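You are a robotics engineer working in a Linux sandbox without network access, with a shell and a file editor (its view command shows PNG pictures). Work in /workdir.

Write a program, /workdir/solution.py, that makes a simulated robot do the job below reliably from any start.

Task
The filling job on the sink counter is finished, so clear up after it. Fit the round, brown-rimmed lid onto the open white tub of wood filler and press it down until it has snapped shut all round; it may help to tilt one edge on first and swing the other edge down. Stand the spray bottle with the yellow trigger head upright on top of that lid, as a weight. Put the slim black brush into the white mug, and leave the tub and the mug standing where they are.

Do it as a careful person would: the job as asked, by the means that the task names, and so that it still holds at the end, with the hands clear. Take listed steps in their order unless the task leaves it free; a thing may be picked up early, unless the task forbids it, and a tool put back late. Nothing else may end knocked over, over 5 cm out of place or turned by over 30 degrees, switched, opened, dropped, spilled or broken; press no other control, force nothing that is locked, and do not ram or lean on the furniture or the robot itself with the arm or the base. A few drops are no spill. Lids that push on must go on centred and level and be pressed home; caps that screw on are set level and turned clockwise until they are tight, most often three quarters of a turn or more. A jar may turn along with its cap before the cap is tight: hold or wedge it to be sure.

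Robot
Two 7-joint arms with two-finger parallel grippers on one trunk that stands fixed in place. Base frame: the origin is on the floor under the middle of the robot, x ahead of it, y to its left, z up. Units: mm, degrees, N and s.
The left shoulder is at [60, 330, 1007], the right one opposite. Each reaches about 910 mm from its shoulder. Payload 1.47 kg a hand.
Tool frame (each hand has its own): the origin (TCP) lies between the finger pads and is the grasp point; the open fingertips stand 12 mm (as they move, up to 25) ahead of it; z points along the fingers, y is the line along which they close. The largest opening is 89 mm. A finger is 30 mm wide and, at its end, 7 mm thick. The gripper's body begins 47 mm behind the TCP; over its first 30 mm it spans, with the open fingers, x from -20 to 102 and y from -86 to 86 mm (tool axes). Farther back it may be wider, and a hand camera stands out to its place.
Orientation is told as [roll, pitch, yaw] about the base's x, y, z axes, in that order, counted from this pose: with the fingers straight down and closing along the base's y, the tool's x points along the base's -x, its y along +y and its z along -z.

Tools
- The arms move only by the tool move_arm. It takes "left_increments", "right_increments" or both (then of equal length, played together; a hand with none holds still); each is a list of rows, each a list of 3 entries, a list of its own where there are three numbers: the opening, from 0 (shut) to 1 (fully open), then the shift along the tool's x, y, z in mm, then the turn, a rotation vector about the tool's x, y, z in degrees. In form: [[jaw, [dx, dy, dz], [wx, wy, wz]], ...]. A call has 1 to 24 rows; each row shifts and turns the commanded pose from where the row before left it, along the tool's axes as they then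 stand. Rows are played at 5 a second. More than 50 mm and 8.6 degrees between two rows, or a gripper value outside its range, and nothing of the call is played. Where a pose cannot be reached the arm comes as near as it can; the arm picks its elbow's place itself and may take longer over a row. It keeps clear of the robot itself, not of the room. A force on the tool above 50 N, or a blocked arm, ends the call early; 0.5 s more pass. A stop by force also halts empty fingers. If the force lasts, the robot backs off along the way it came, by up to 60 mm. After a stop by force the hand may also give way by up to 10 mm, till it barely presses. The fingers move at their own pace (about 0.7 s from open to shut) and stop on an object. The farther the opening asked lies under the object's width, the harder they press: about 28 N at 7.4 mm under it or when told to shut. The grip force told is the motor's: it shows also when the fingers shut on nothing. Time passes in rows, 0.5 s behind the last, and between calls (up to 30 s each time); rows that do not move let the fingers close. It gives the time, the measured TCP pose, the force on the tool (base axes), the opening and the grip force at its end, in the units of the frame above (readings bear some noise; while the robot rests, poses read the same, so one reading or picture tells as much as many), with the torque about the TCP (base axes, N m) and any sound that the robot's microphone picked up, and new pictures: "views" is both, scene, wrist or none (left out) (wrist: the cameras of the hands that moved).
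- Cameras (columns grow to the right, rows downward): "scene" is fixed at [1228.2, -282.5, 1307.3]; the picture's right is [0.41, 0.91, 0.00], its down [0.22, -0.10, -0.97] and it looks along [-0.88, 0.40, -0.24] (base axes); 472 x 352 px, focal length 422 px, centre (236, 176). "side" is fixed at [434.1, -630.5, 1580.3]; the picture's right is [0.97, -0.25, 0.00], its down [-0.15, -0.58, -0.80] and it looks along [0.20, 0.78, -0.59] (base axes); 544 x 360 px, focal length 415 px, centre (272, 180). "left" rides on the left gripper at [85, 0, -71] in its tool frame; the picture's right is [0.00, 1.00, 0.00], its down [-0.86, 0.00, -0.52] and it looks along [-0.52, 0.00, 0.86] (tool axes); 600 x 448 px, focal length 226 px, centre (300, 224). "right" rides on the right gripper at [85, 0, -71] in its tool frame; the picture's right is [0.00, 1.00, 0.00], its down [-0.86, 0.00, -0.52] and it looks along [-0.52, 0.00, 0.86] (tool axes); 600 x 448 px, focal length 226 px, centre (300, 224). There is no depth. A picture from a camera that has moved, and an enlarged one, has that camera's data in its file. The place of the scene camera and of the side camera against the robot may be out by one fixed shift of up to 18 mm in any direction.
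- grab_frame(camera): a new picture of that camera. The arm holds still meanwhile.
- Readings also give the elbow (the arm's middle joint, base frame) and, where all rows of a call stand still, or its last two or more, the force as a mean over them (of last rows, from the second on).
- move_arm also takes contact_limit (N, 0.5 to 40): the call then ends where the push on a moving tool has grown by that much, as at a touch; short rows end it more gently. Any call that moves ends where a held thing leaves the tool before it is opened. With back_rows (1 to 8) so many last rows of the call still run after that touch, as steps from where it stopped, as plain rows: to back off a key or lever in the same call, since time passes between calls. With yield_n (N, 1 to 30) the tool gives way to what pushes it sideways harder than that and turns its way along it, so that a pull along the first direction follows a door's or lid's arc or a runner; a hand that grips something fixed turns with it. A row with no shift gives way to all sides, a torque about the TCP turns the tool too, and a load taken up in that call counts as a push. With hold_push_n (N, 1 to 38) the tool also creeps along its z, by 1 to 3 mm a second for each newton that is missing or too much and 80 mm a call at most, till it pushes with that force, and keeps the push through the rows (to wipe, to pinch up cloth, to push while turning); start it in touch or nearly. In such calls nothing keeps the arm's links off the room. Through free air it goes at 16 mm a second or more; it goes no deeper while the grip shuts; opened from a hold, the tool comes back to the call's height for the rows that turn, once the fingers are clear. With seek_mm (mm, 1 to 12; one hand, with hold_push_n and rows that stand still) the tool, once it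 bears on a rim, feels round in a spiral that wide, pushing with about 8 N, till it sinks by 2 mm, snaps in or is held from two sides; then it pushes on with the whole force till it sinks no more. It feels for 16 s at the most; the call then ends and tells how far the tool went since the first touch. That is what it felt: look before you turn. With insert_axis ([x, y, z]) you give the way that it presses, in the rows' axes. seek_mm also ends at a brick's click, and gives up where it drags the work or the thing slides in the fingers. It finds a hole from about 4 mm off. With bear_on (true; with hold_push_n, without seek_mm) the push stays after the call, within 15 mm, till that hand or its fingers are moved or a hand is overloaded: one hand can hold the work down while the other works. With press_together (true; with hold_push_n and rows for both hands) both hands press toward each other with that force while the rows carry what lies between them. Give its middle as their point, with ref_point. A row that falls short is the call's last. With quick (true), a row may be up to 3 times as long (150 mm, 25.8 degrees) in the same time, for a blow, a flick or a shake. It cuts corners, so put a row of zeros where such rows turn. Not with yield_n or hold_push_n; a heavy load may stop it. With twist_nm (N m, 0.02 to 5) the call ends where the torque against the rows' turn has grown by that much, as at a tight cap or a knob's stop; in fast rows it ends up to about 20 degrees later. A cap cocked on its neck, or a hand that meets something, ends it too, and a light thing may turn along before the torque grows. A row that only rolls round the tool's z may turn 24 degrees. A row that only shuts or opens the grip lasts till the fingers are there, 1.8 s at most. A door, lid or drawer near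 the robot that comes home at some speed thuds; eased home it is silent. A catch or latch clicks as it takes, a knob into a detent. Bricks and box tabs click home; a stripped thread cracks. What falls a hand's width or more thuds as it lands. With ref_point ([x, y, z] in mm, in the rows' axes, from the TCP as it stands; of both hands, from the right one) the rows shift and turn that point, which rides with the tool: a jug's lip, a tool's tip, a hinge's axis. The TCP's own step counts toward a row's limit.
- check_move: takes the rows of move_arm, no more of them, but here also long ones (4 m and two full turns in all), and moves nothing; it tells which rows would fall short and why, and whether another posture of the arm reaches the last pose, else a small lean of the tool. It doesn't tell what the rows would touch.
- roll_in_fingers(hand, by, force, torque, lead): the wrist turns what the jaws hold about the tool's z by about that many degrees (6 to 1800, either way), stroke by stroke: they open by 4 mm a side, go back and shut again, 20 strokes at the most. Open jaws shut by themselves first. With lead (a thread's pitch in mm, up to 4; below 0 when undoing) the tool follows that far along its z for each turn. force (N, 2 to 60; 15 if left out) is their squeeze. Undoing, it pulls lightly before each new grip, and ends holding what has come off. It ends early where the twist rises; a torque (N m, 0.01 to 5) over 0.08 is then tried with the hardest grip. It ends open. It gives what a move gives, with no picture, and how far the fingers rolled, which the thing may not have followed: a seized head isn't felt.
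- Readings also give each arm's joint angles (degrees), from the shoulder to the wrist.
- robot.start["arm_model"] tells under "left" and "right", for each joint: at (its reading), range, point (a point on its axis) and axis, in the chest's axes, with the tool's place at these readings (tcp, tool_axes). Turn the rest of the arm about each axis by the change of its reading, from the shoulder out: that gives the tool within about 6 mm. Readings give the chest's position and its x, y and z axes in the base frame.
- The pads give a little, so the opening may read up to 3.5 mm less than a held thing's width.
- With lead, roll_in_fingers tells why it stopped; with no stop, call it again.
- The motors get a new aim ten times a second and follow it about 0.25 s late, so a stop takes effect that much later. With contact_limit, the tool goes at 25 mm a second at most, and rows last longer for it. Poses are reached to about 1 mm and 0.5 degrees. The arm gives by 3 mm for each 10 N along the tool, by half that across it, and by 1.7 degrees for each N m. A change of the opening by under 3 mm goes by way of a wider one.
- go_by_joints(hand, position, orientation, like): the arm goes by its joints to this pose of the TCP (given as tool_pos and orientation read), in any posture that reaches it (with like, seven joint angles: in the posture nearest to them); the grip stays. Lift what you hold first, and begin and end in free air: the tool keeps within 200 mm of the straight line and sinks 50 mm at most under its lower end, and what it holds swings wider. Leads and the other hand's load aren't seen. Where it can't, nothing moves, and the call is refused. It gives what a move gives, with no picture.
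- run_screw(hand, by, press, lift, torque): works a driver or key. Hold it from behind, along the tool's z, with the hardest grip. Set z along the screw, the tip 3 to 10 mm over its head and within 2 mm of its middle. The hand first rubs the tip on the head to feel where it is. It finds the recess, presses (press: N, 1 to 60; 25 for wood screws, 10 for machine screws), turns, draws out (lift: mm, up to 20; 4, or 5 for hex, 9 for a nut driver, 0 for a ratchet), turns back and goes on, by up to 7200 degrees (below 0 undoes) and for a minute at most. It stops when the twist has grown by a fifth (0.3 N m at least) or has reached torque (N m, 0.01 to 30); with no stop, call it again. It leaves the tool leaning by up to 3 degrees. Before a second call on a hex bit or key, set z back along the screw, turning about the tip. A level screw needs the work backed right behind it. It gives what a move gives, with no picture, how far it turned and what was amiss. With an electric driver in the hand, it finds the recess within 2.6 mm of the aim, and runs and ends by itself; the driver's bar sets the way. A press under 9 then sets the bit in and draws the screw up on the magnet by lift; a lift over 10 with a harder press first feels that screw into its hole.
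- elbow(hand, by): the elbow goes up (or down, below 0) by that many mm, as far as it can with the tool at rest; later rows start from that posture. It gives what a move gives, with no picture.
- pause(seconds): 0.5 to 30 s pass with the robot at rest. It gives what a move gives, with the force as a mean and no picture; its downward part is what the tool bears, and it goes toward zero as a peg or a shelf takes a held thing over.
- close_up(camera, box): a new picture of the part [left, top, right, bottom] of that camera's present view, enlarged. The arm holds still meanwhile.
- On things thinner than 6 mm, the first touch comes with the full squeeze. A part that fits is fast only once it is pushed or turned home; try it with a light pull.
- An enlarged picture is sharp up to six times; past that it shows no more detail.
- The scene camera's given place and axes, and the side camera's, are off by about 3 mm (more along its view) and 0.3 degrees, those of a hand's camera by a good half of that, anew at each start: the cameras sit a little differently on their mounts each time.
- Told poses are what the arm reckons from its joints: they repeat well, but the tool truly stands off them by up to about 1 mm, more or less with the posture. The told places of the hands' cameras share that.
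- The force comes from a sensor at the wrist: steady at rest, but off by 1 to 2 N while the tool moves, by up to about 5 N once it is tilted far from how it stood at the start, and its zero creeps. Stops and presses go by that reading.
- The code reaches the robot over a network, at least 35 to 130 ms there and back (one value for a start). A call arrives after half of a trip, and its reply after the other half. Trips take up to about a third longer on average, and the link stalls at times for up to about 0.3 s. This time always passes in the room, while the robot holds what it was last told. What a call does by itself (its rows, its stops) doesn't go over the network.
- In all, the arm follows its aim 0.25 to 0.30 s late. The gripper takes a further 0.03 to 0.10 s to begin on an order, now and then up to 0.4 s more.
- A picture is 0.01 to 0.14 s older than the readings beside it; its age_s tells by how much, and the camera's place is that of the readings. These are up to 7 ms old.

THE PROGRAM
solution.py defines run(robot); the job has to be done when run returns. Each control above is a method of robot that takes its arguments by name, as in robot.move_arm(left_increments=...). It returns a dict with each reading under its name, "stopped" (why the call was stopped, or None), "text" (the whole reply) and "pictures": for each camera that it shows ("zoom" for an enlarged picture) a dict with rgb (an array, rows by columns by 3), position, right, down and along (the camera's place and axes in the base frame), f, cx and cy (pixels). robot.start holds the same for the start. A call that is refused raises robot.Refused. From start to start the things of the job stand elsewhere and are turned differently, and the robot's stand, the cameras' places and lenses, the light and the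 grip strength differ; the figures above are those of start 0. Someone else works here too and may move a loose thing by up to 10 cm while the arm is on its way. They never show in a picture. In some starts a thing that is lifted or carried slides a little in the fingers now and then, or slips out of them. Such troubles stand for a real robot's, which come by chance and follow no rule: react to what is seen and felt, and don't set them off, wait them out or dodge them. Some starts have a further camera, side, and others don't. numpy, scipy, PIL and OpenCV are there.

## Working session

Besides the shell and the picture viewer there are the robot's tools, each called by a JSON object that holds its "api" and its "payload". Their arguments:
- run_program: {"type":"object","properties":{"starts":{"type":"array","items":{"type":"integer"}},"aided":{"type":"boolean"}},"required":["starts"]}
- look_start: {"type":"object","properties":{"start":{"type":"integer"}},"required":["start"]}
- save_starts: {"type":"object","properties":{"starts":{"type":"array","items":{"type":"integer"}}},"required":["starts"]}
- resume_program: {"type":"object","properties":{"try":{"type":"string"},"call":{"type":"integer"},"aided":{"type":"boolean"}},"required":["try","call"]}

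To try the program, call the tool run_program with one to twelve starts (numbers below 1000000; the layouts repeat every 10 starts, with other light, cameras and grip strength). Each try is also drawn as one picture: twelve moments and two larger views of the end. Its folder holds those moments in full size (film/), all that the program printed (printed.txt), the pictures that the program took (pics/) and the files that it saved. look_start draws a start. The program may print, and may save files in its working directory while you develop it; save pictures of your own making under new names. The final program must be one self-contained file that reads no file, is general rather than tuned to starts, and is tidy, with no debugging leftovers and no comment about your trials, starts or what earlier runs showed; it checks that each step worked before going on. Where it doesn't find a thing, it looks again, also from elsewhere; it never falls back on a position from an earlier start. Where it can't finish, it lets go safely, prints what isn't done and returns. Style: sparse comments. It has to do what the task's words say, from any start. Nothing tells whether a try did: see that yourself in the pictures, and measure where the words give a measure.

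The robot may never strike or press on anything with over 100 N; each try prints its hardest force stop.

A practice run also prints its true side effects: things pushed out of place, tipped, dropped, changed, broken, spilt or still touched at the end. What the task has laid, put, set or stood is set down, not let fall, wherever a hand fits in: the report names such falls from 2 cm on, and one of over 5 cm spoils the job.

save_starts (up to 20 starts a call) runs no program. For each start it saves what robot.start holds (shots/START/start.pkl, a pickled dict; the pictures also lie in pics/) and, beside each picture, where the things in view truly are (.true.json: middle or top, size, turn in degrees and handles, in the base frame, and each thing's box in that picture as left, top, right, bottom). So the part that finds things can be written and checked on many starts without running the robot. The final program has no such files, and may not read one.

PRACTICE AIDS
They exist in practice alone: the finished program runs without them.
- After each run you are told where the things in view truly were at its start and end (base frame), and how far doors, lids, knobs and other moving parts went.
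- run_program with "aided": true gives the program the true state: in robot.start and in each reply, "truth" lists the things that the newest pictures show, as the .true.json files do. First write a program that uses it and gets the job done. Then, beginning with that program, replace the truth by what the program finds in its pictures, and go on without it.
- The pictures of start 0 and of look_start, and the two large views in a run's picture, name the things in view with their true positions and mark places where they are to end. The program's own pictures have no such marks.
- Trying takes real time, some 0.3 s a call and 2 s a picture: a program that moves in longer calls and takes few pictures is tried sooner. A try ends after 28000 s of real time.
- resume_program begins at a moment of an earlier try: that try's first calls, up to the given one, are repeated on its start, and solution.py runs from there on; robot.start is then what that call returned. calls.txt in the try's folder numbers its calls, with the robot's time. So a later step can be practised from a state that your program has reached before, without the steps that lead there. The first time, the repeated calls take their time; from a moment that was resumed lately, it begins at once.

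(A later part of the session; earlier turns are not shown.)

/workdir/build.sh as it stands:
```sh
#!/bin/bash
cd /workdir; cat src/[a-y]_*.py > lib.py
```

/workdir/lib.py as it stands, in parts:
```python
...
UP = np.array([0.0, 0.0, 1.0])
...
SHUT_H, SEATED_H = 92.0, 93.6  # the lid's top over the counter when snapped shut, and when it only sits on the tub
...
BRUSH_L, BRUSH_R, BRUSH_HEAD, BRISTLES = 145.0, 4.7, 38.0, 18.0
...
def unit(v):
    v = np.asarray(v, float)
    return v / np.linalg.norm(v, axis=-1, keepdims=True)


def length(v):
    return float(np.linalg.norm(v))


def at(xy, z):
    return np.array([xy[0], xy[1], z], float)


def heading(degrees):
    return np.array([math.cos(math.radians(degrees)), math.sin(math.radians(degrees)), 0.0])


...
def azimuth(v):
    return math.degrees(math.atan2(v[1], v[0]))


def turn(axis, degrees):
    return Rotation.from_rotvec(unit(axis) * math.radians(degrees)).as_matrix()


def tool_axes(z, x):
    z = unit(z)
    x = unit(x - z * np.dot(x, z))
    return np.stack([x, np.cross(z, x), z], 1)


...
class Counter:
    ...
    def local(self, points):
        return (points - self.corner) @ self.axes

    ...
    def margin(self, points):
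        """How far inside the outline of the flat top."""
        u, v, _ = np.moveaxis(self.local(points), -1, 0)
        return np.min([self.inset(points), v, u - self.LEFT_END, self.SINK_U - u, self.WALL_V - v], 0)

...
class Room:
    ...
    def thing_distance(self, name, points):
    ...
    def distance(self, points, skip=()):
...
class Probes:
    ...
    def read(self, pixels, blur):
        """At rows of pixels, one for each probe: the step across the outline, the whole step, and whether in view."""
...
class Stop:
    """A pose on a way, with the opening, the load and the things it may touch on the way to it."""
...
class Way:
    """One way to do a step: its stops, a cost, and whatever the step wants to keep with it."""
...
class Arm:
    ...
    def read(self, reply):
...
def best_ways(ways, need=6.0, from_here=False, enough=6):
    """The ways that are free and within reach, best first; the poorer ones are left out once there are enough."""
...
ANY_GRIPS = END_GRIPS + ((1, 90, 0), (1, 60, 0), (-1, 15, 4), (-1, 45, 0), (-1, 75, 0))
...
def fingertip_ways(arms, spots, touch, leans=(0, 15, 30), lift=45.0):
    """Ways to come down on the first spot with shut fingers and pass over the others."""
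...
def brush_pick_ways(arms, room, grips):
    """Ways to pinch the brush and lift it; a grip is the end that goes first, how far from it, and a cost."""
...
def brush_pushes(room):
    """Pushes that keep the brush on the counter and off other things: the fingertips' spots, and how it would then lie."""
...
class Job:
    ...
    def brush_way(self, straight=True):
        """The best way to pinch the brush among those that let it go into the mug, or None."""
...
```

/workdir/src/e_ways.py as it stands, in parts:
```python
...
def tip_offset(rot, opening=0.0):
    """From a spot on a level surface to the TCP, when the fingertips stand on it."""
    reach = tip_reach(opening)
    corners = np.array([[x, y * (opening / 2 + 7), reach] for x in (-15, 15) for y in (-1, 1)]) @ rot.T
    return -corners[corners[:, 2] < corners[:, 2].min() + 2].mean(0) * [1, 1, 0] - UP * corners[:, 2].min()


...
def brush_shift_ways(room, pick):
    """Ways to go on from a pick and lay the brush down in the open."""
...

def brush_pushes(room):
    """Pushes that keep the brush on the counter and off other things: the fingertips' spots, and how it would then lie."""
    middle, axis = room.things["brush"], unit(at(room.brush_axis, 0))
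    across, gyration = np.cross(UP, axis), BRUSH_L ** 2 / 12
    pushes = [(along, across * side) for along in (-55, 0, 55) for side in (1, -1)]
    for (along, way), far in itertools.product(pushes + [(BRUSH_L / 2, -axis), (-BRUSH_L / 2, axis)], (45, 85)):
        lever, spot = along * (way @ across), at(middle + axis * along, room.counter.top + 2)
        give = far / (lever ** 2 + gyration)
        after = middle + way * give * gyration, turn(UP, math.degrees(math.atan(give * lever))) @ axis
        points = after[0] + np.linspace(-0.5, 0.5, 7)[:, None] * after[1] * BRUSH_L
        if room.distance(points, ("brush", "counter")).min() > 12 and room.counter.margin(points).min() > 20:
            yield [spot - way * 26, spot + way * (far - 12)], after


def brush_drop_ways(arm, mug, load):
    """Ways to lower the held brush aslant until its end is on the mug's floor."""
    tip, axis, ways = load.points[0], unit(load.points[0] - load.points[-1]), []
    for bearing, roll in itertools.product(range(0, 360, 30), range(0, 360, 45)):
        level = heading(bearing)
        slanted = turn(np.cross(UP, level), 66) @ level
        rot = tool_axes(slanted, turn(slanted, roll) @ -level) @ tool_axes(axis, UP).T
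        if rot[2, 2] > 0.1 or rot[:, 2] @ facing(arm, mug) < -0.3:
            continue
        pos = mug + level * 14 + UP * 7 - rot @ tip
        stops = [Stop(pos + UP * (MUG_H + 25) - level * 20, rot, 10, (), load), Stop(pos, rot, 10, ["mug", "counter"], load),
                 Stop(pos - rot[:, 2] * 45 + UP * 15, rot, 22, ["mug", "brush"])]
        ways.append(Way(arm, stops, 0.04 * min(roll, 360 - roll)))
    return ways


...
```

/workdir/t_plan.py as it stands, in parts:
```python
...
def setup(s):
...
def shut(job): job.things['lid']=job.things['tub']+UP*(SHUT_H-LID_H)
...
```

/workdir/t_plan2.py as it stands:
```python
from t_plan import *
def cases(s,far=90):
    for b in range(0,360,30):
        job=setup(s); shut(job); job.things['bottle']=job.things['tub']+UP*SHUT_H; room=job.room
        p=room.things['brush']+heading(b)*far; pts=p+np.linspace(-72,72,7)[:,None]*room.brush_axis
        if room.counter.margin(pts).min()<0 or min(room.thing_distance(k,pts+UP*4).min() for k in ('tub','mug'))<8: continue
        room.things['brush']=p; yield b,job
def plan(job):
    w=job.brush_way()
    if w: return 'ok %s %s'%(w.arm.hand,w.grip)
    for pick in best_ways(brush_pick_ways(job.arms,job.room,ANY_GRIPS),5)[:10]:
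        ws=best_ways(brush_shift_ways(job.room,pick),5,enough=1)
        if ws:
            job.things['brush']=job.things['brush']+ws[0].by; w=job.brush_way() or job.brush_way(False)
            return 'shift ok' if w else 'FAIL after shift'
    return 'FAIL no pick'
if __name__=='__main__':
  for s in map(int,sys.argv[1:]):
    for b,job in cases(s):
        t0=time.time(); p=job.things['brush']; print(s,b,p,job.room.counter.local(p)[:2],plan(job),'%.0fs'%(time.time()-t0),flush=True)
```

```bash
cd /workdir && cat src/c_zcounter.py && sed -n 1,197p src/a_geom.py; ls runs | tail -15; ls runs/054_start110 runs/054_start110/film
```

```text
def counter_lines():
    """Points on the counter's edges, the way across in which they get lighter, and their weights."""
    lines = [(Counter.EDGE * 10, Counter.EDGE * (Counter.EDGE_LENGTH - 10), Counter.INWARD, 1.0),
             (at((Counter.SINK_U + 4, 50), 0), at((Counter.SINK_U + 4, 560), 0), heading(0), 0.8),
             (at((Counter.SINK_U - 3, 50), 0), at((Counter.SINK_U - 3, 560), 0), heading(180), 0.5),
             (at((110, Counter.SINK_V + 2), 0), at((400, Counter.SINK_V + 2), 0), heading(90), 0.5)]
    points, normals = [], []
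    for a, b, normal, weight in lines:
        n = round(length(b - a) / 12)
        points.append(np.linspace(a, b, n))
        normals.append(np.tile(normal * weight, (n, 1)))
    return np.vstack(points)[:, :2], np.vstack(normals)[:, :2]


def slope_map(views, middle, reach, cell, blur):
    """Mean over the views of the clipped brightness slope on the plane."""
    total, count = 0.0, 0.5
    for view in views:
        brightness, seen = view.plan(middle, reach, cell)
        slope = np.dstack(np.gradient(cv2.GaussianBlur(brightness, (0, 0), blur / cell))) * blur / cell
        slope /= np.linalg.norm(slope, axis=2, keepdims=True) + 0.06
        seen = cv2.erode(seen.astype(np.float32), np.ones((7, 7)))[..., None]
        total, count = total + slope * seen, count + seen
    return total / np.sqrt(count)


def find_counter(views, middle, things):
    """Search for the counter's edges in the plane through middle, such that it bears the things."""
    points, normals = counter_lines()
    cell, reach = 5.0, 900.0
    slopes = slope_map(views, middle, reach, cell, 5.0)
    n, span = round(reach / cell), 130
    steps = np.arange(-span, span + 1) * cell
    corners = middle + np.stack([*np.meshgrid(steps, steps, indexing="ij"), np.zeros((len(steps),) * 2)], -1)
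    slopes = np.pad(slopes, ((span, span), (span, span), (0, 0))).astype(np.float32)
    best = (-np.inf, None)
    for degrees in np.arange(-180, 180, 1.0):
        probe = Counter(np.zeros(3), degrees)
        allowed = probe.inset(-corners) < -150
        if not allowed.any():
            continue
        for thing in things:
            allowed &= probe.margin(thing - corners) > -10
        if not allowed.any():
            continue
        rows, columns = np.nonzero(allowed)
        spin = probe.axes[:2, :2]
        shifts = np.round(points @ spin.T / cell).astype(int) + n
        found = slopes[rows[:, None] + shifts[:, 0], columns[:, None] + shifts[:, 1]]
        scores = np.einsum("ijk,jk->i", found, normals @ spin.T)
        i = scores.argmax()
        if scores[i] > best[0]:
            best = (scores[i], Counter(corners[rows[i], columns[i]], degrees))
    return best[1]


def fit_counter(views, counter):
    """Refine the counter's place on sharper edges."""
    points, normals = counter_lines()
    middle, reach, cell = counter.corner + counter.axes @ [0, 280, 0], 520.0, 1.5
    pivot = np.array([-80.0, 200.0])
    for blur, span in ((4.0, 8.0), (2.0, 3.0)):
        slopes = slope_map(views, middle, reach, cell, blur)

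        def moved(x):
            spin = turn(UP, counter.degrees + x[2] / 5)
            return Counter(counter.corner + (counter.axes - spin) @ at(pivot, 0) + at(x, 0), counter.degrees + x[2] / 5)

        def misfit(x):
            trial = moved(x)
            spin = trial.axes[:2, :2]
            index = ((points @ spin.T + (trial.corner - middle)[:2]) / cell + round(reach / cell)).T
            found = np.stack([ndimage.map_coordinates(slopes[..., k], index, order=1) for k in (0, 1)], 1)
            return -np.sum(found * (normals @ spin.T)) / len(points)

        start = min(itertools.product(np.linspace(-span, span, 5), repeat=3), key=lambda x: misfit(np.array(x)))
        simplex = np.array(start) + np.vstack([np.zeros(3), np.eye(3) * 1.5])
        found = optimize.minimize(misfit, start, method="Nelder-Mead", options={"initial_simplex": simplex, "xatol": 0.1})
        counter = moved(found.x)
    return counter
"""Clear up the sink counter: lid onto the tub, spray bottle onto the lid, brush into the mug."""
import functools
import itertools
import math
import re

import cv2
import numpy as np
from scipy import ndimage, optimize
from scipy.spatial.transform import Rotation

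HANDS = ("right", "left")
UP = np.array([0.0, 0.0, 1.0])
TOOL_DOWN = np.diag([-1.0, 1.0, -1.0])
CAMERA_PLACE = np.array([85.0, 0.0, -71.0])
CAMERA_AXES = np.array([[0.0, 1.0, 0.0], [-0.856, 0.0, -0.517], [-0.517, 0.0, 0.856]])

# Sizes in mm; a pair is a circle's radius and height.
LID_R, LID_H, LABEL_R, LABEL_H = 57.6, 9.5, 42.3, 8.2
TUB_R, TUB_H = 55.0, 89.0
BAND, FILLER, LIP = ((49.0, 5.1), (49.0, 8.9)), (51.1, 59.4), (53.4, 89.4)
SHUT_H, SEATED_H = 92.0, 93.6  # the lid's top over the counter when snapped shut, and when it only sits on the tub
MUG_R, MUG_H, MUG_RIM, MUG_FOOT = 45.0, 80.0, (43.3, 78.0), (40.5, 2.1)
BOTTLE_R, BOTTLE_H, COLLAR = 42.0, 297.0, (16.3, 223.7, 242.0)
HEAD = ((11, 247), (-13, 247), (-26, 263), (-20, 278), (20, 295), (31, 295), (31, 283))
BRUSH_L, BRUSH_R, BRUSH_HEAD, BRISTLES = 145.0, 4.7, 38.0, 18.0
PROP = 8.5  # how much higher the brush's middle lies when it stands on its bristles
MAX_OPENING = 89.0


class Failed(Exception):
    """A step did not work out."""


class Lost(Failed):
    """A thing was not found from any place."""


# ---------------------------------------------------------------- geometry

def unit(v):
    v = np.asarray(v, float)
    return v / np.linalg.norm(v, axis=-1, keepdims=True)


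def length(v):
    return float(np.linalg.norm(v))


def at(xy, z):
    return np.array([xy[0], xy[1], z], float)


def heading(degrees):
    return np.array([math.cos(math.radians(degrees)), math.sin(math.radians(degrees)), 0.0])


def ring(middle, radius, count=12):
    return np.array([middle + heading(a) * radius for a in np.arange(count) * 360 / count])


def azimuth(v):
    return math.degrees(math.atan2(v[1], v[0]))


def turn(axis, degrees):
    return Rotation.from_rotvec(unit(axis) * math.radians(degrees)).as_matrix()


def tool_axes(z, x):
    z = unit(z)
    x = unit(x - z * np.dot(x, z))
    return np.stack([x, np.cross(z, x), z], 1)


def orientation(rot):
    """Roll, pitch and yaw of the tool, as the robot counts them."""
    m = rot @ TOOL_DOWN
    yaw = math.atan2(m[1, 0], m[0, 0])
    m = turn(UP, -math.degrees(yaw)) @ m
    return np.degrees([math.atan2(-m[1, 2], m[1, 1]), math.atan2(-m[2, 0], m[0, 0]), yaw]).tolist()


def angle_between(ra, rb):
    return math.degrees(Rotation.from_matrix(ra.T @ rb).magnitude())


def between(a, b, step, degrees):
    """Poses on the straight way from pose a (left out) to pose b."""
    spin = Rotation.from_matrix(a[1].T @ b[1]).as_rotvec()
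    n = max(1, math.ceil(length(b[0] - a[0]) / step), math.ceil(math.degrees(length(spin)) / degrees))
    return [(a[0] + (b[0] - a[0]) * i / n, a[1] @ Rotation.from_rotvec(spin * i / n).as_matrix())
            for i in range(1, n + 1)]


def tip_reach(opening):
    """How far the fingertips stand ahead of the TCP."""
    return float(np.interp(opening, [0, 22, 44, 67, 89], [24.8, 25.3, 23.9, 19.9, 12.7]))


def box_points(lo, hi, spacing):
    axes = [np.linspace(a, b, max(2, math.ceil((b - a) / spacing) + 1)) for a, b in zip(lo, hi)]
    grid = np.stack(np.meshgrid(*axes), -1).reshape(-1, 3)
    return grid[(np.isclose(grid, lo) | np.isclose(grid, hi)).any(1)]


@functools.lru_cache(None)
def hand_points(opening):
    """Points on the hand's body and on its fingers, in the tool frame."""
    half, tip = opening / 2, tip_reach(opening)
    body = [box_points((-26, -54, -75), (30, 54, -42), 22), box_points((-34, -55, -150), (37, 55, -95), 36),
            box_points((-56, -20, -117), (-36, 20, -74), 45), box_points((76, -19, -98), (112, 19, -60), 20),
            [[55, 0, -110]]]
    fingers = []
    for side in (-1, 1):
        flip = np.array([1, side, 1])
        body.append(box_points((-7, half + 12, tip - 76), (7, 54 + 0.38 * opening, tip - 62), 25) * flip)
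        body.append(box_points((-14, half, tip - 60), (14, half + 18, tip - 38), 30) * flip)
        fingers.append(box_points((-15, half, tip - 32), (15, half + 14, tip - 13), 20) * flip)
        fingers.append(box_points((-15, half, tip - 0.1), (15, half + 7, tip), 15)[::2] * flip)
    return np.vstack(body), np.vstack(fingers)


def hand_solids(opening):
    """The hand's convex parts, in the tool frame."""
    half, tip = opening / 2, tip_reach(opening)
    parts = [box_points((-28, -55, -70), (30, 55, -45), 200), box_points((-34, -55, -165), (37, 55, -70), 200),
             box_points((40, -19, -115), (112, 19, -66), 200)]
    for flip in ([1, 1, 1], [1, -1, 1]):
        parts.append(np.vstack([box_points((-16, half - 1, tip), (16, half + 8, tip + 1), 200),
                                box_points((-16, half - 1, tip - 45), (16, half + 16, tip - 13), 200)]) * flip)
        parts.append(np.vstack([box_points((-16, half - 1, tip - 60), (16, half + 20, tip - 32), 200),
                                box_points((-9, 40, -75), (9, 58 + 0.38 * opening, tip - 60), 200)]) * flip)
    return parts


def spin_matrices(axis, angles):
    k = np.cross(np.eye(3), axis)
    return np.eye(3) + np.sin(angles)[:, None, None] * k + (1 - np.cos(angles))[:, None, None] * (k @ k)


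class Chain:
    """Kinematics of one arm, for many postures at once (radians)."""

    RADII = np.array([68, 62, 62, 66, 58, 56, 54, 66, 42, 42, 46])

    def __init__(self, start, hand):
        model = start["arm_model"][hand]
        origin, axes = np.array(start["chest position"]), np.array(start["chest axes"])
        self.zero = np.radians(model["at"])
        self.low, self.high = np.radians(model["range"]).T
        self.points = origin + np.array(model["point"]) @ axes
        self.axes = unit(np.array(model["axis"]) @ axes)
        self.tcp = origin + np.array(model["tcp"]) @ axes
        self.tool = Rotation.from_matrix((np.array(model["tool_axes"]) @ axes).T).as_matrix()
        self.shoulder = self.points[0]
        self.low[3] = math.radians(28)  # the elbow is straight a little below this

    def seeds(self, random, count):
        middle, spread = np.radians([[0, 10, 0, 90, 0, 45, 0], [90, 45, 70, 30, 160, 100, 160]])
        return middle + spread * random.uniform(-1, 1, (count, 7))

    def forward(self, q):
        rot, shift = np.broadcast_to(np.eye(3), (len(q), 3, 3)), np.zeros((len(q), 3))
        points, axes = [], []
        for i in range(7):
            points.append(rot @ self.points[i] + shift)
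            axes.append(rot @ self.axes[i])
            rot = rot @ spin_matrices(self.axes[i], q[:, i] - self.zero[i])
            shift = points[-1] - rot @ self.points[i]
        return rot @ self.tcp + shift, rot @ self.tool, np.stack(points, 1), np.stack(axes, 1)

    def solve(self, q, pos, rot, steps):
        """Least joint motion from the postures q to the poses; gives postures and which got there."""
        for step in range(steps + 1):
            tcp, tool, points, axes = self.forward(q)
            error = np.hstack([(pos - tcp) / 300, Rotation.from_matrix(rot @ tool.transpose(0, 2, 1)).as_rotvec()])
            size = np.linalg.norm(error, axis=1)
            if step == steps or size.max() < 0.001:
                return q, size < 0.006
            jac = np.concatenate([np.cross(axes, tcp[:, None] - points) / 300, axes], 2)
            error *= np.minimum(1, 0.5 / np.maximum(size, 1e-9))[:, None]
            gain = np.linalg.solve(jac.transpose(0, 2, 1) @ jac + 0.002 * np.eye(6), error[..., None])
            q = np.clip(q + (jac @ gain)[..., 0], self.low + 0.03, self.high - 0.03)

    def slack(self, q):
        return np.degrees(np.minimum(q - self.low, self.high - q).min(-1))

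    def balls(self, q):
        """Centres of balls (RADII) that cover the links, and the tool's poses."""
        tcp, tool, points, axes = self.forward(q)
        shoulder, upper, elbow, wrist = points[:, 1], points[:, 2], points[:, 3], points[:, 5]
        bend = wrist + axes[:, 4] * np.sum((elbow - wrist) * axes[:, 4], 1, keepdims=True)
        centres = [shoulder, shoulder * 0.6 + upper * 0.4, shoulder * 0.25 + upper * 0.75, elbow]
        centres += [bend + (wrist - bend) * t for t in (0.2, 0.47, 0.74, 1.0)]
        centres += [tcp - tool[:, :, 2] * back for back in (175, 210, 250)]
        return np.stack(centres, 1), tcp, tool
053_start73
053_start74
053_start75
053_start76
053_start77
054_start110
054_start111
054_start112
054_start113
054_start114
054_start115
054_start116
054_start117
054_start118
054_start119
runs/054_start110:
calls.txt
film
film.png
pics
printed.txt
solution.py

runs/054_start110/film:
00_0s.png
01_44s.png
02_79s.png
03_95s.png
04_120s.png
05_144s.png
06_186s.png
07_220s.png
08_261s.png
09_310s.png
10_387s.png
11_431s.png
```

```bash
cd /workdir && cat > t_push.py <<'E'
from t_plan2 import *
for s,bb in ((0,30),(2,0)):
  for b,job in cases(s):
    if b!=bb: continue
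    room=job.room; c=room.counter
    print('layout',s,'brush',room.things['brush'],c.local(room.things['brush']),'axis',azimuth(room.brush_axis),'cdeg',c.degrees)
    for k in room.things: print(k,room.things[k],c.local(room.things[k]))
    print('handle',azimuth(room.handle),[a.chain.shoulder for a in job.arms],[length(room.things['brush']-a.chain.shoulder) for a in job.arms])
    for spots,after in brush_pushes(room):
        ways=fingertip_ways(job.arms,spots,['brush','counter'],(0,15,30,45,60))
        g=best_ways(ways,4,enough=1)
        print(spots,after[0],'free',sum(w.merit>-np.inf for w in ways),'reach',len(g))
    ways=brush_pick_ways(job.arms,room,ANY_GRIPS); g=best_ways(ways,5)
    print('pick free',sum(w.merit>-np.inf for w in ways),len(ways),len(g))
E
OMP_NUM_THREADS=1 python t_push.py
```

```text
layout 0 brush [724. 104. 950.] [-97. 503.   5.] axis -123.00000000000001 cdeg -45.2
lid [ 685. -109. 1028.] [ 27. 325.  82.]
tub [ 685. -109.  945.] [ 27. 325.   0.]
mug [757.  35. 945.] [-24. 478.   0.]
bottle [ 685. -109. 1037.] [ 27. 325.  92.]
brush [724. 104. 950.] [-97. 503.   5.]
handle -45.0 [array([  60., -330., 1007.]), array([  60.,  330., 1007.])] [794.9756516264949, 703.3138302467034]
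[array([745.,  90., 947.]), array([662., 144., 947.])] [652. 151. 950.] free 0 reach 0
[array([715.,  44., 947.]), array([632.,  98., 947.])] [697. 121. 950.] free 0 reach 0
[array([777., 187., 947.]), array([745., 137., 947.])] [699.  66. 950.] free 0 reach 0
[array([777., 187., 947.]), array([723., 104., 947.])] [677.  33. 950.] free 0 reach 0
pick free 0 480 0
layout 2 brush [650.  42. 950.] [-112.  456.    5.] axis 87.0 cdeg -45.2
lid [ 664. -128. 1028.] [ 19. 347.  82.]
tub [ 664. -128.  945.] [ 19. 347.   0.]
mug [705.  16. 945.] [-54. 477.   0.]
bottle [ 664. -128. 1037.] [ 19. 347.  92.]
brush [650.  42. 950.] [-112.  456.    5.]
handle -45.0 [array([  60., -330., 1007.]), array([  60.,  330., 1007.])] [699.6945084035503, 659.1870142843278]
[array([673., -14., 947.]), array([614., -11., 947.])] [634.  43. 950.] free 0 reach 0
[array([673., -14., 947.]), array([574.,  -9., 947.])] [619.  43. 950.] free 0 reach 0
[array([676.,  40., 947.]), array([617.,  44., 947.])] [605.  44. 950.] free 0 reach 0
[array([676.,  40., 947.]), array([577.,  46., 947.])] [565.  46. 950.] free 0 reach 0
pick free 0 480 0
```

View /workdir/runs/054_start110/film.png

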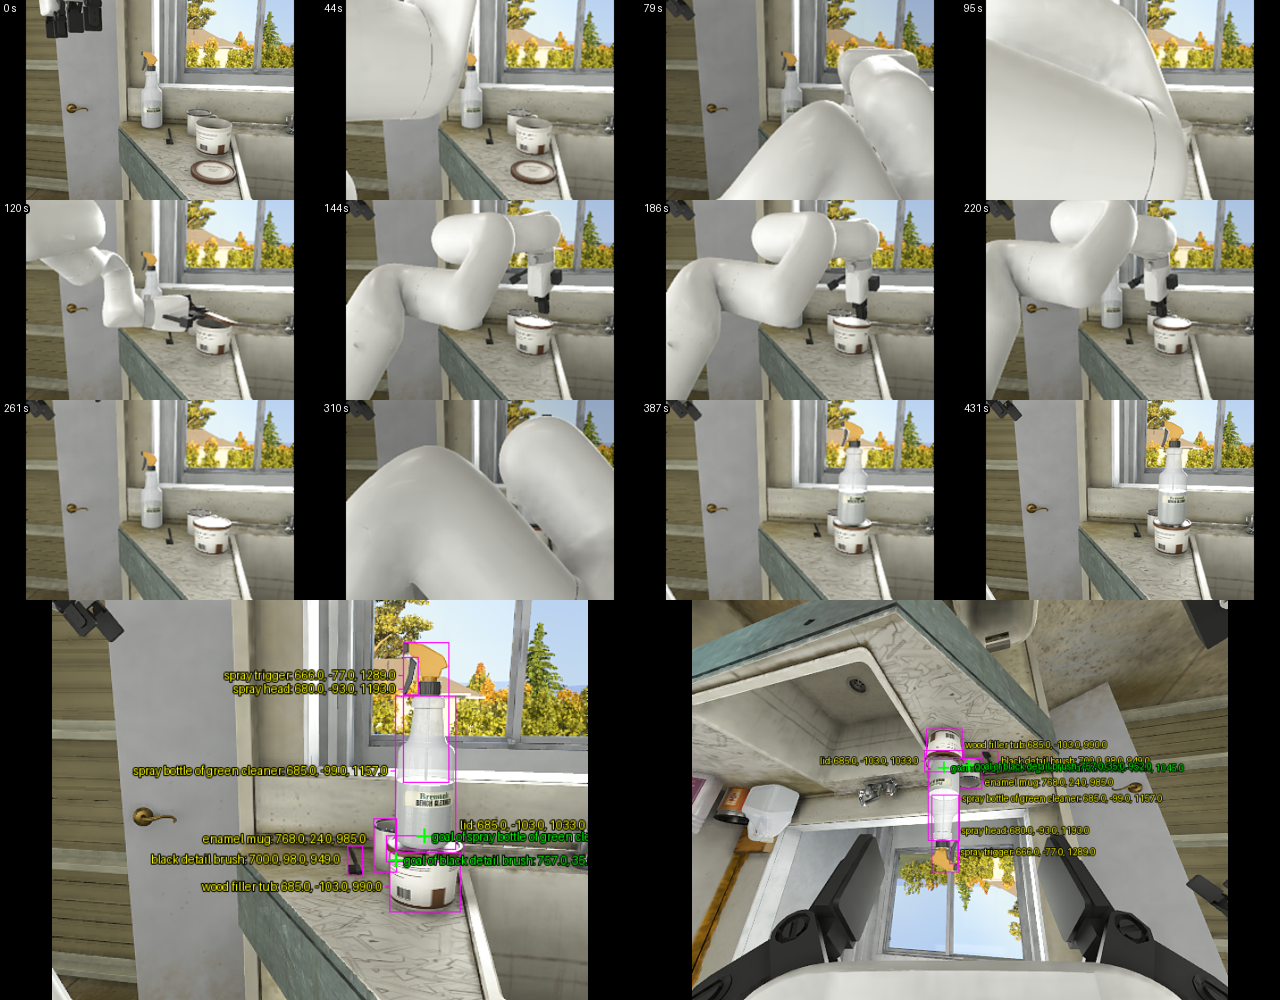

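```bash
cd /workdir && cp -r src src_bak5 && cat ed.py && python - <<'E'
from ed import *
s=open('src/e_ways.py').read()
a=s.index('def brush_pushes(room):'); b=s.index('def brush_drop_ways')
s=s[:a]+'''def brush_touch_ways(arms, room):
    """Ways to set the shut fingertips on the brush, best with their edge across it."""
    axis, ways = unit(at(room.brush_axis, 0)), []
    leans = [(0, 0), *itertools.product((15, 30, 45), (0, 90, 180, 270))]
    for arm, along, (lean, bearing), yaw in itertools.product(arms, (-60, -35, 0, 30, 55), leans, (0, 90, 180, 270)):
        level = turn(UP, bearing) @ axis
        rot = turn(np.cross(UP, level), -lean) @ tool_axes(-UP, turn(UP, yaw) @ level)
        pos = room.things["brush"] + room.brush_axis * along + UP * BRUSH_R + tip_offset(rot)
        stops = [Stop(pos + UP * 45, rot, 0), Stop(pos, rot, 0, ["brush", "counter"])]
        ways.append(Way(arm, stops, 0.15 * lean + 0.1 * abs(along + 10) + 12 * (bearing % 180 > 0), offset=tip_offset(rot)))
    return ways


def brush_drag_ways(room, touch):
    """Ways to go on from a touch and drag the brush into the open."""
    (pos, rot), ways = touch.stops[1].pose, []
    points = room.things["brush"] + np.linspace(-0.5, 0.5, 7)[:, None] * room.brush_axis * BRUSH_L
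    for far, bearing in itertools.product((50, 90, 130), range(0, 360, 30)):
        by = heading(azimuth(room.brush_axis) + bearing) * far
        gaps = room.distance(np.linspace(points, points + by, 12), ("brush", "counter")).min(1)
        free = min(gaps[-1], 2 * room.counter.margin(points + by).min(), 90)
        onward = room.thing_distance("tub", np.linspace(points[3] + by, room.things["mug"], 9)).min()
        if free > 20 and gaps.min() > min(gaps[0], 10) - 3:
            stops = [Stop(pos + by + UP * rise, rot, 0, ["brush", "counter"]) for rise in (0, 45)]
            ways.append(Way(touch.arm, touch.stops + stops, 0.05 * far - 0.5 * (free + min(onward, 60)), by=by, offset=touch.offset))
    return ways


'''+s[b:]
open('src/e_ways.py','w').write(s)
E
cat > t_plan3.py <<'E'
from t_plan2 import *
def drag(job):
    for touch in best_ways(brush_touch_ways(job.arms,job.room),4)[:10]:
        ws=best_ways(brush_drag_ways(job.room,touch),4,enough=1)
        if ws: return ws[0]
def plan(job):
    out=''
    for k in range(3):
        w=job.brush_way(k<2)
        if w: return out+'ok %s %s'%(w.arm.hand,w.grip)
        w=drag(job)
        if not w:
            for pick in best_ways(brush_pick_ways(job.arms,job.room,ANY_GRIPS),5)[:10]:
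                ws=best_ways(brush_shift_ways(job.room,pick),5,enough=1)
                if ws: job.things['brush']=job.things['brush']+ws[0].by; out+='SHIFT '; break
            else: return out+'FAIL'
            continue
        R=w.stops[0].pose[1]
        out+='drag(%s lean %.0f along %.0f by %s) '%(w.arm.hand,math.degrees(math.acos(min(1,-R[2,2]))),(w.stops[1].pose[0]-w.offset-job.things['brush'])@job.room.brush_axis,w.by[:2])
        job.things['brush']=job.things['brush']+w.by
    return out+'FAIL'
if __name__=='__main__':
  rng=np.random.default_rng(int(sys.argv[1]))
  if sys.argv[1]=='0':
   for s,bb in ((0,30),(0,270),(2,0)):
    for b,job in cases(s):
        if b==bb: t0=time.time(); print(s,b,plan(job),'%.0fs'%(time.time()-t0),flush=True)
  for k in range(int(sys.argv[2])):
    s=int(rng.integers(10)); job=setup(s); shut(job); job.things['bottle']=job.things['tub']+UP*SHUT_H; room=job.room
    while True:
        p=at(room.things['mug']+heading(rng.uniform(0,360))*rng.uniform(60,190),950); ax=heading(rng.uniform(0,360)); pts=p+np.linspace(-72,72,7)[:,None]*ax
        if room.counter.margin(pts).min()>6 and min(room.thing_distance(k,pts+UP*4).min() for k in ('tub','mug'))>6: break
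    room.things['brush'],room.brush_axis=p,ax; t0=time.time()
    print(s,room.counter.local(p)[:2],round(azimuth(ax)-room.counter.degrees),'mug',room.counter.local(room.things['mug'])[:2],plan(job),'%.0fs'%(time.time()-t0),flush=True)
E
./build.sh; export OMP_NUM_THREADS=1; (timeout 500 python t_plan3.py 0 25 > o1.txt 2>&1 &) ; timeout 500 python t_plan3.py 1 28 > o2.txt 2>&1; cat o1.txt o2.txt
```

```text
def edit(p,*pairs):
    s=open(p).read()
    for a,b in pairs:
        assert s.count(a)==1,(p,a,s.count(a))
        s=s.replace(a,b)
    open(p,'w').write(s)
def span(p,a,b,new):
    s=open(p).read(); i=s.index(a); j=s.index(b,i) if b else len(s)
    open(p,'w').write(s[:i]+new+s[j:])
0 30 drag(left lean 45 along 0 by [-116.  -59.]) ok left (1, 136, 0, 0, -1) 8s
0 270 drag(left lean 45 along -35 by [-41.  80.]) ok left (1, 136, 0, 0, -1) 6s
2 0 drag(left lean 45 along 55 by [-90.   5.]) ok left (1, 136, 0, 0, 1) 4s
8 [-85. 513.] 51 mug [-33. 473.] ok right (1, 136, 30, 0, -1) 3s
6 [-146.  468.] 38 mug [ 43. 479.] ok right (1, 136, 15, 0, -1) 3s
3 [-151.  436.] 127 mug [ 23. 455.] ok left (1, 136, 0, 0, 1) 2s
6 [-102.  404.] 128 mug [ 43. 479.] ok left (-1, 103.0, 15, 0, -1) 15s
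7 [-158.  469.] 78 mug [-73. 485.] ok left (1, 136, 15, 0, 1) 3s
0 [-157.  434.] 43 mug [-24. 478.] ok right (1, 136, 15, 0, -1) 2s
6 [-93. 398.] 224 mug [ 43. 479.] ok left (-1, 103.0, 15, 0, 1) 20s
9 [-102.  347.] 194 mug [-11. 481.] ok left (-1, 103.0, 30, 0, -1) 19s
2 [-125.  328.] -113 mug [-54. 477.] ok left (-1, 103.0, 15, 0, 1) 6s
7 [-133.  362.] -9 mug [-73. 485.] ok left (1, 136, 15, 0, -1) 3s
9 [-185.  446.] 61 mug [-11. 481.] ok left (1, 136, 15, 0, 1) 3s
1 [  9. 469.] 96 mug [-82. 477.] FAIL 5s
1 [-39. 408.] 188 mug [-82. 477.] drag(left lean 45 along 55 by [-40.  31.]) ok left (-1, 103.0, 45, 0, 1) 6s
6 [-67. 368.] 109 mug [ 43. 479.] ok left (-1, 103.0, 30, 6, -1) 15s
6 [-129.  457.] 215 mug [ 43. 479.] ok left (-1, 103.0, 15, 0, -1) 28s
3 [-157.  512.] -34 mug [ 23. 455.] ok left (-1, 103.0, 0, -6, -1) 2s
1 [-196.  486.] -120 mug [-82. 477.] ok left (-1, 103.0, 30, 0, 1) 6s
4 [-98. 355.] 100 mug [-28. 466.] ok right (1, 136, 30, 0, -1) 4s
5 [-113.  363.] 31 mug [ 31. 483.] ok right (1, 136, 15, 0, -1) 3s
0 [-72. 395.] 103 mug [-24. 478.] drag(left lean 30 along 0 by [-76.  48.]) ok left (1, 136, 15, 0, 1) 5s
7 [-74. 324.] -94 mug [-73. 485.] ok right (-1, 103.0, 60, 0, 1) 3s
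7 [-92. 393.] -12 mug [-73. 485.] ok left (1, 136, 30, 0, -1) 3s
9 [-39. 546.] -7 mug [-11. 481.] FAIL 4s
6 [-87. 439.] 54 mug [ 43. 479.] ok left (1, 136, 15, 0, 1) 4s
8 [-134.  472.] -66 mug [-33. 473.] ok left (1, 118, 0, 6, 1) 2s
7 [-144.  464.] -87 mug [-73. 485.] ok left (-1, 103.0, 45, 0, 1) 3s
1 [-237.  471.] -79 mug [-82. 477.] ok left (-1, 103.0, 15, 0, 1) 2s
1 [-210.  504.] 116 mug [-82. 477.] ok left (1, 118, 0, 0, -1) 2s
4 [-26. 558.] 183 mug [-28. 466.] FAIL 4s
3 [-73. 407.] 85 mug [ 23. 455.] ok left (1, 118, 0, -6, 1) 2s
0 [-149.  529.] 35 mug [-24. 478.] ok left (1, 136, 30, 0, -1) 17s
8 [-93. 393.] 188 mug [-33. 473.] ok left (-1, 103.0, 15, 0, -1) 9s
7 [-183.  481.] -133 mug [-73. 485.] ok left (-1, 103.0, 15, 0, -1) 10s
0 [-160.  351.] 148 mug [-24. 478.] ok left (1, 136, 0, 0, 1) 2s
0 [-43. 314.] -88 mug [-24. 478.] drag(right lean 45 along 55 by [-38. 124.]) ok left (1, 136, 0, 0, -1) 4s
4 [-115.  381.] 136 mug [-28. 466.] ok right (-1, 103.0, 30, 0, 1) 3s
3 [-54. 564.] 185 mug [ 23. 455.] drag(left lean 45 along 55 by [-128.   23.]) ok left (1, 118, 0, 0, 1) 4s
6 [-105.  387.] 159 mug [ 43. 479.] ok left (-1, 103.0, 30, 0, -1) 35s
7 [-243.  524.] 196 mug [-73. 485.] drag(left lean 30 along 0 by [-24. -44.]) ok left (1, 118, 0, 0, 1) 5s
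6 [-39. 398.] -108 mug [ 43. 479.] drag(left lean 45 along 0 by [-76.  49.]) ok left (1, 136, 0, 0, -1) 5s
0 [-26. 385.] 189 mug [-24. 478.] ok left (-1, 103.0, 30, 0, -1) 3s
8 [-82. 316.] 141 mug [-33. 473.] ok right (-1, 103.0, 30, 0, -1) 22s
9 [-114.  402.] 122 mug [-11. 481.] ok left (1, 118, 0, -6, 1) 3s
4 [-203.  434.] -84 mug [-28. 466.] ok right (1, 136, 0, 0, 1) 2s
7 [-148.  521.] 220 mug [-73. 485.] ok left (-1, 103.0, 45, 0, 1) 3s
```

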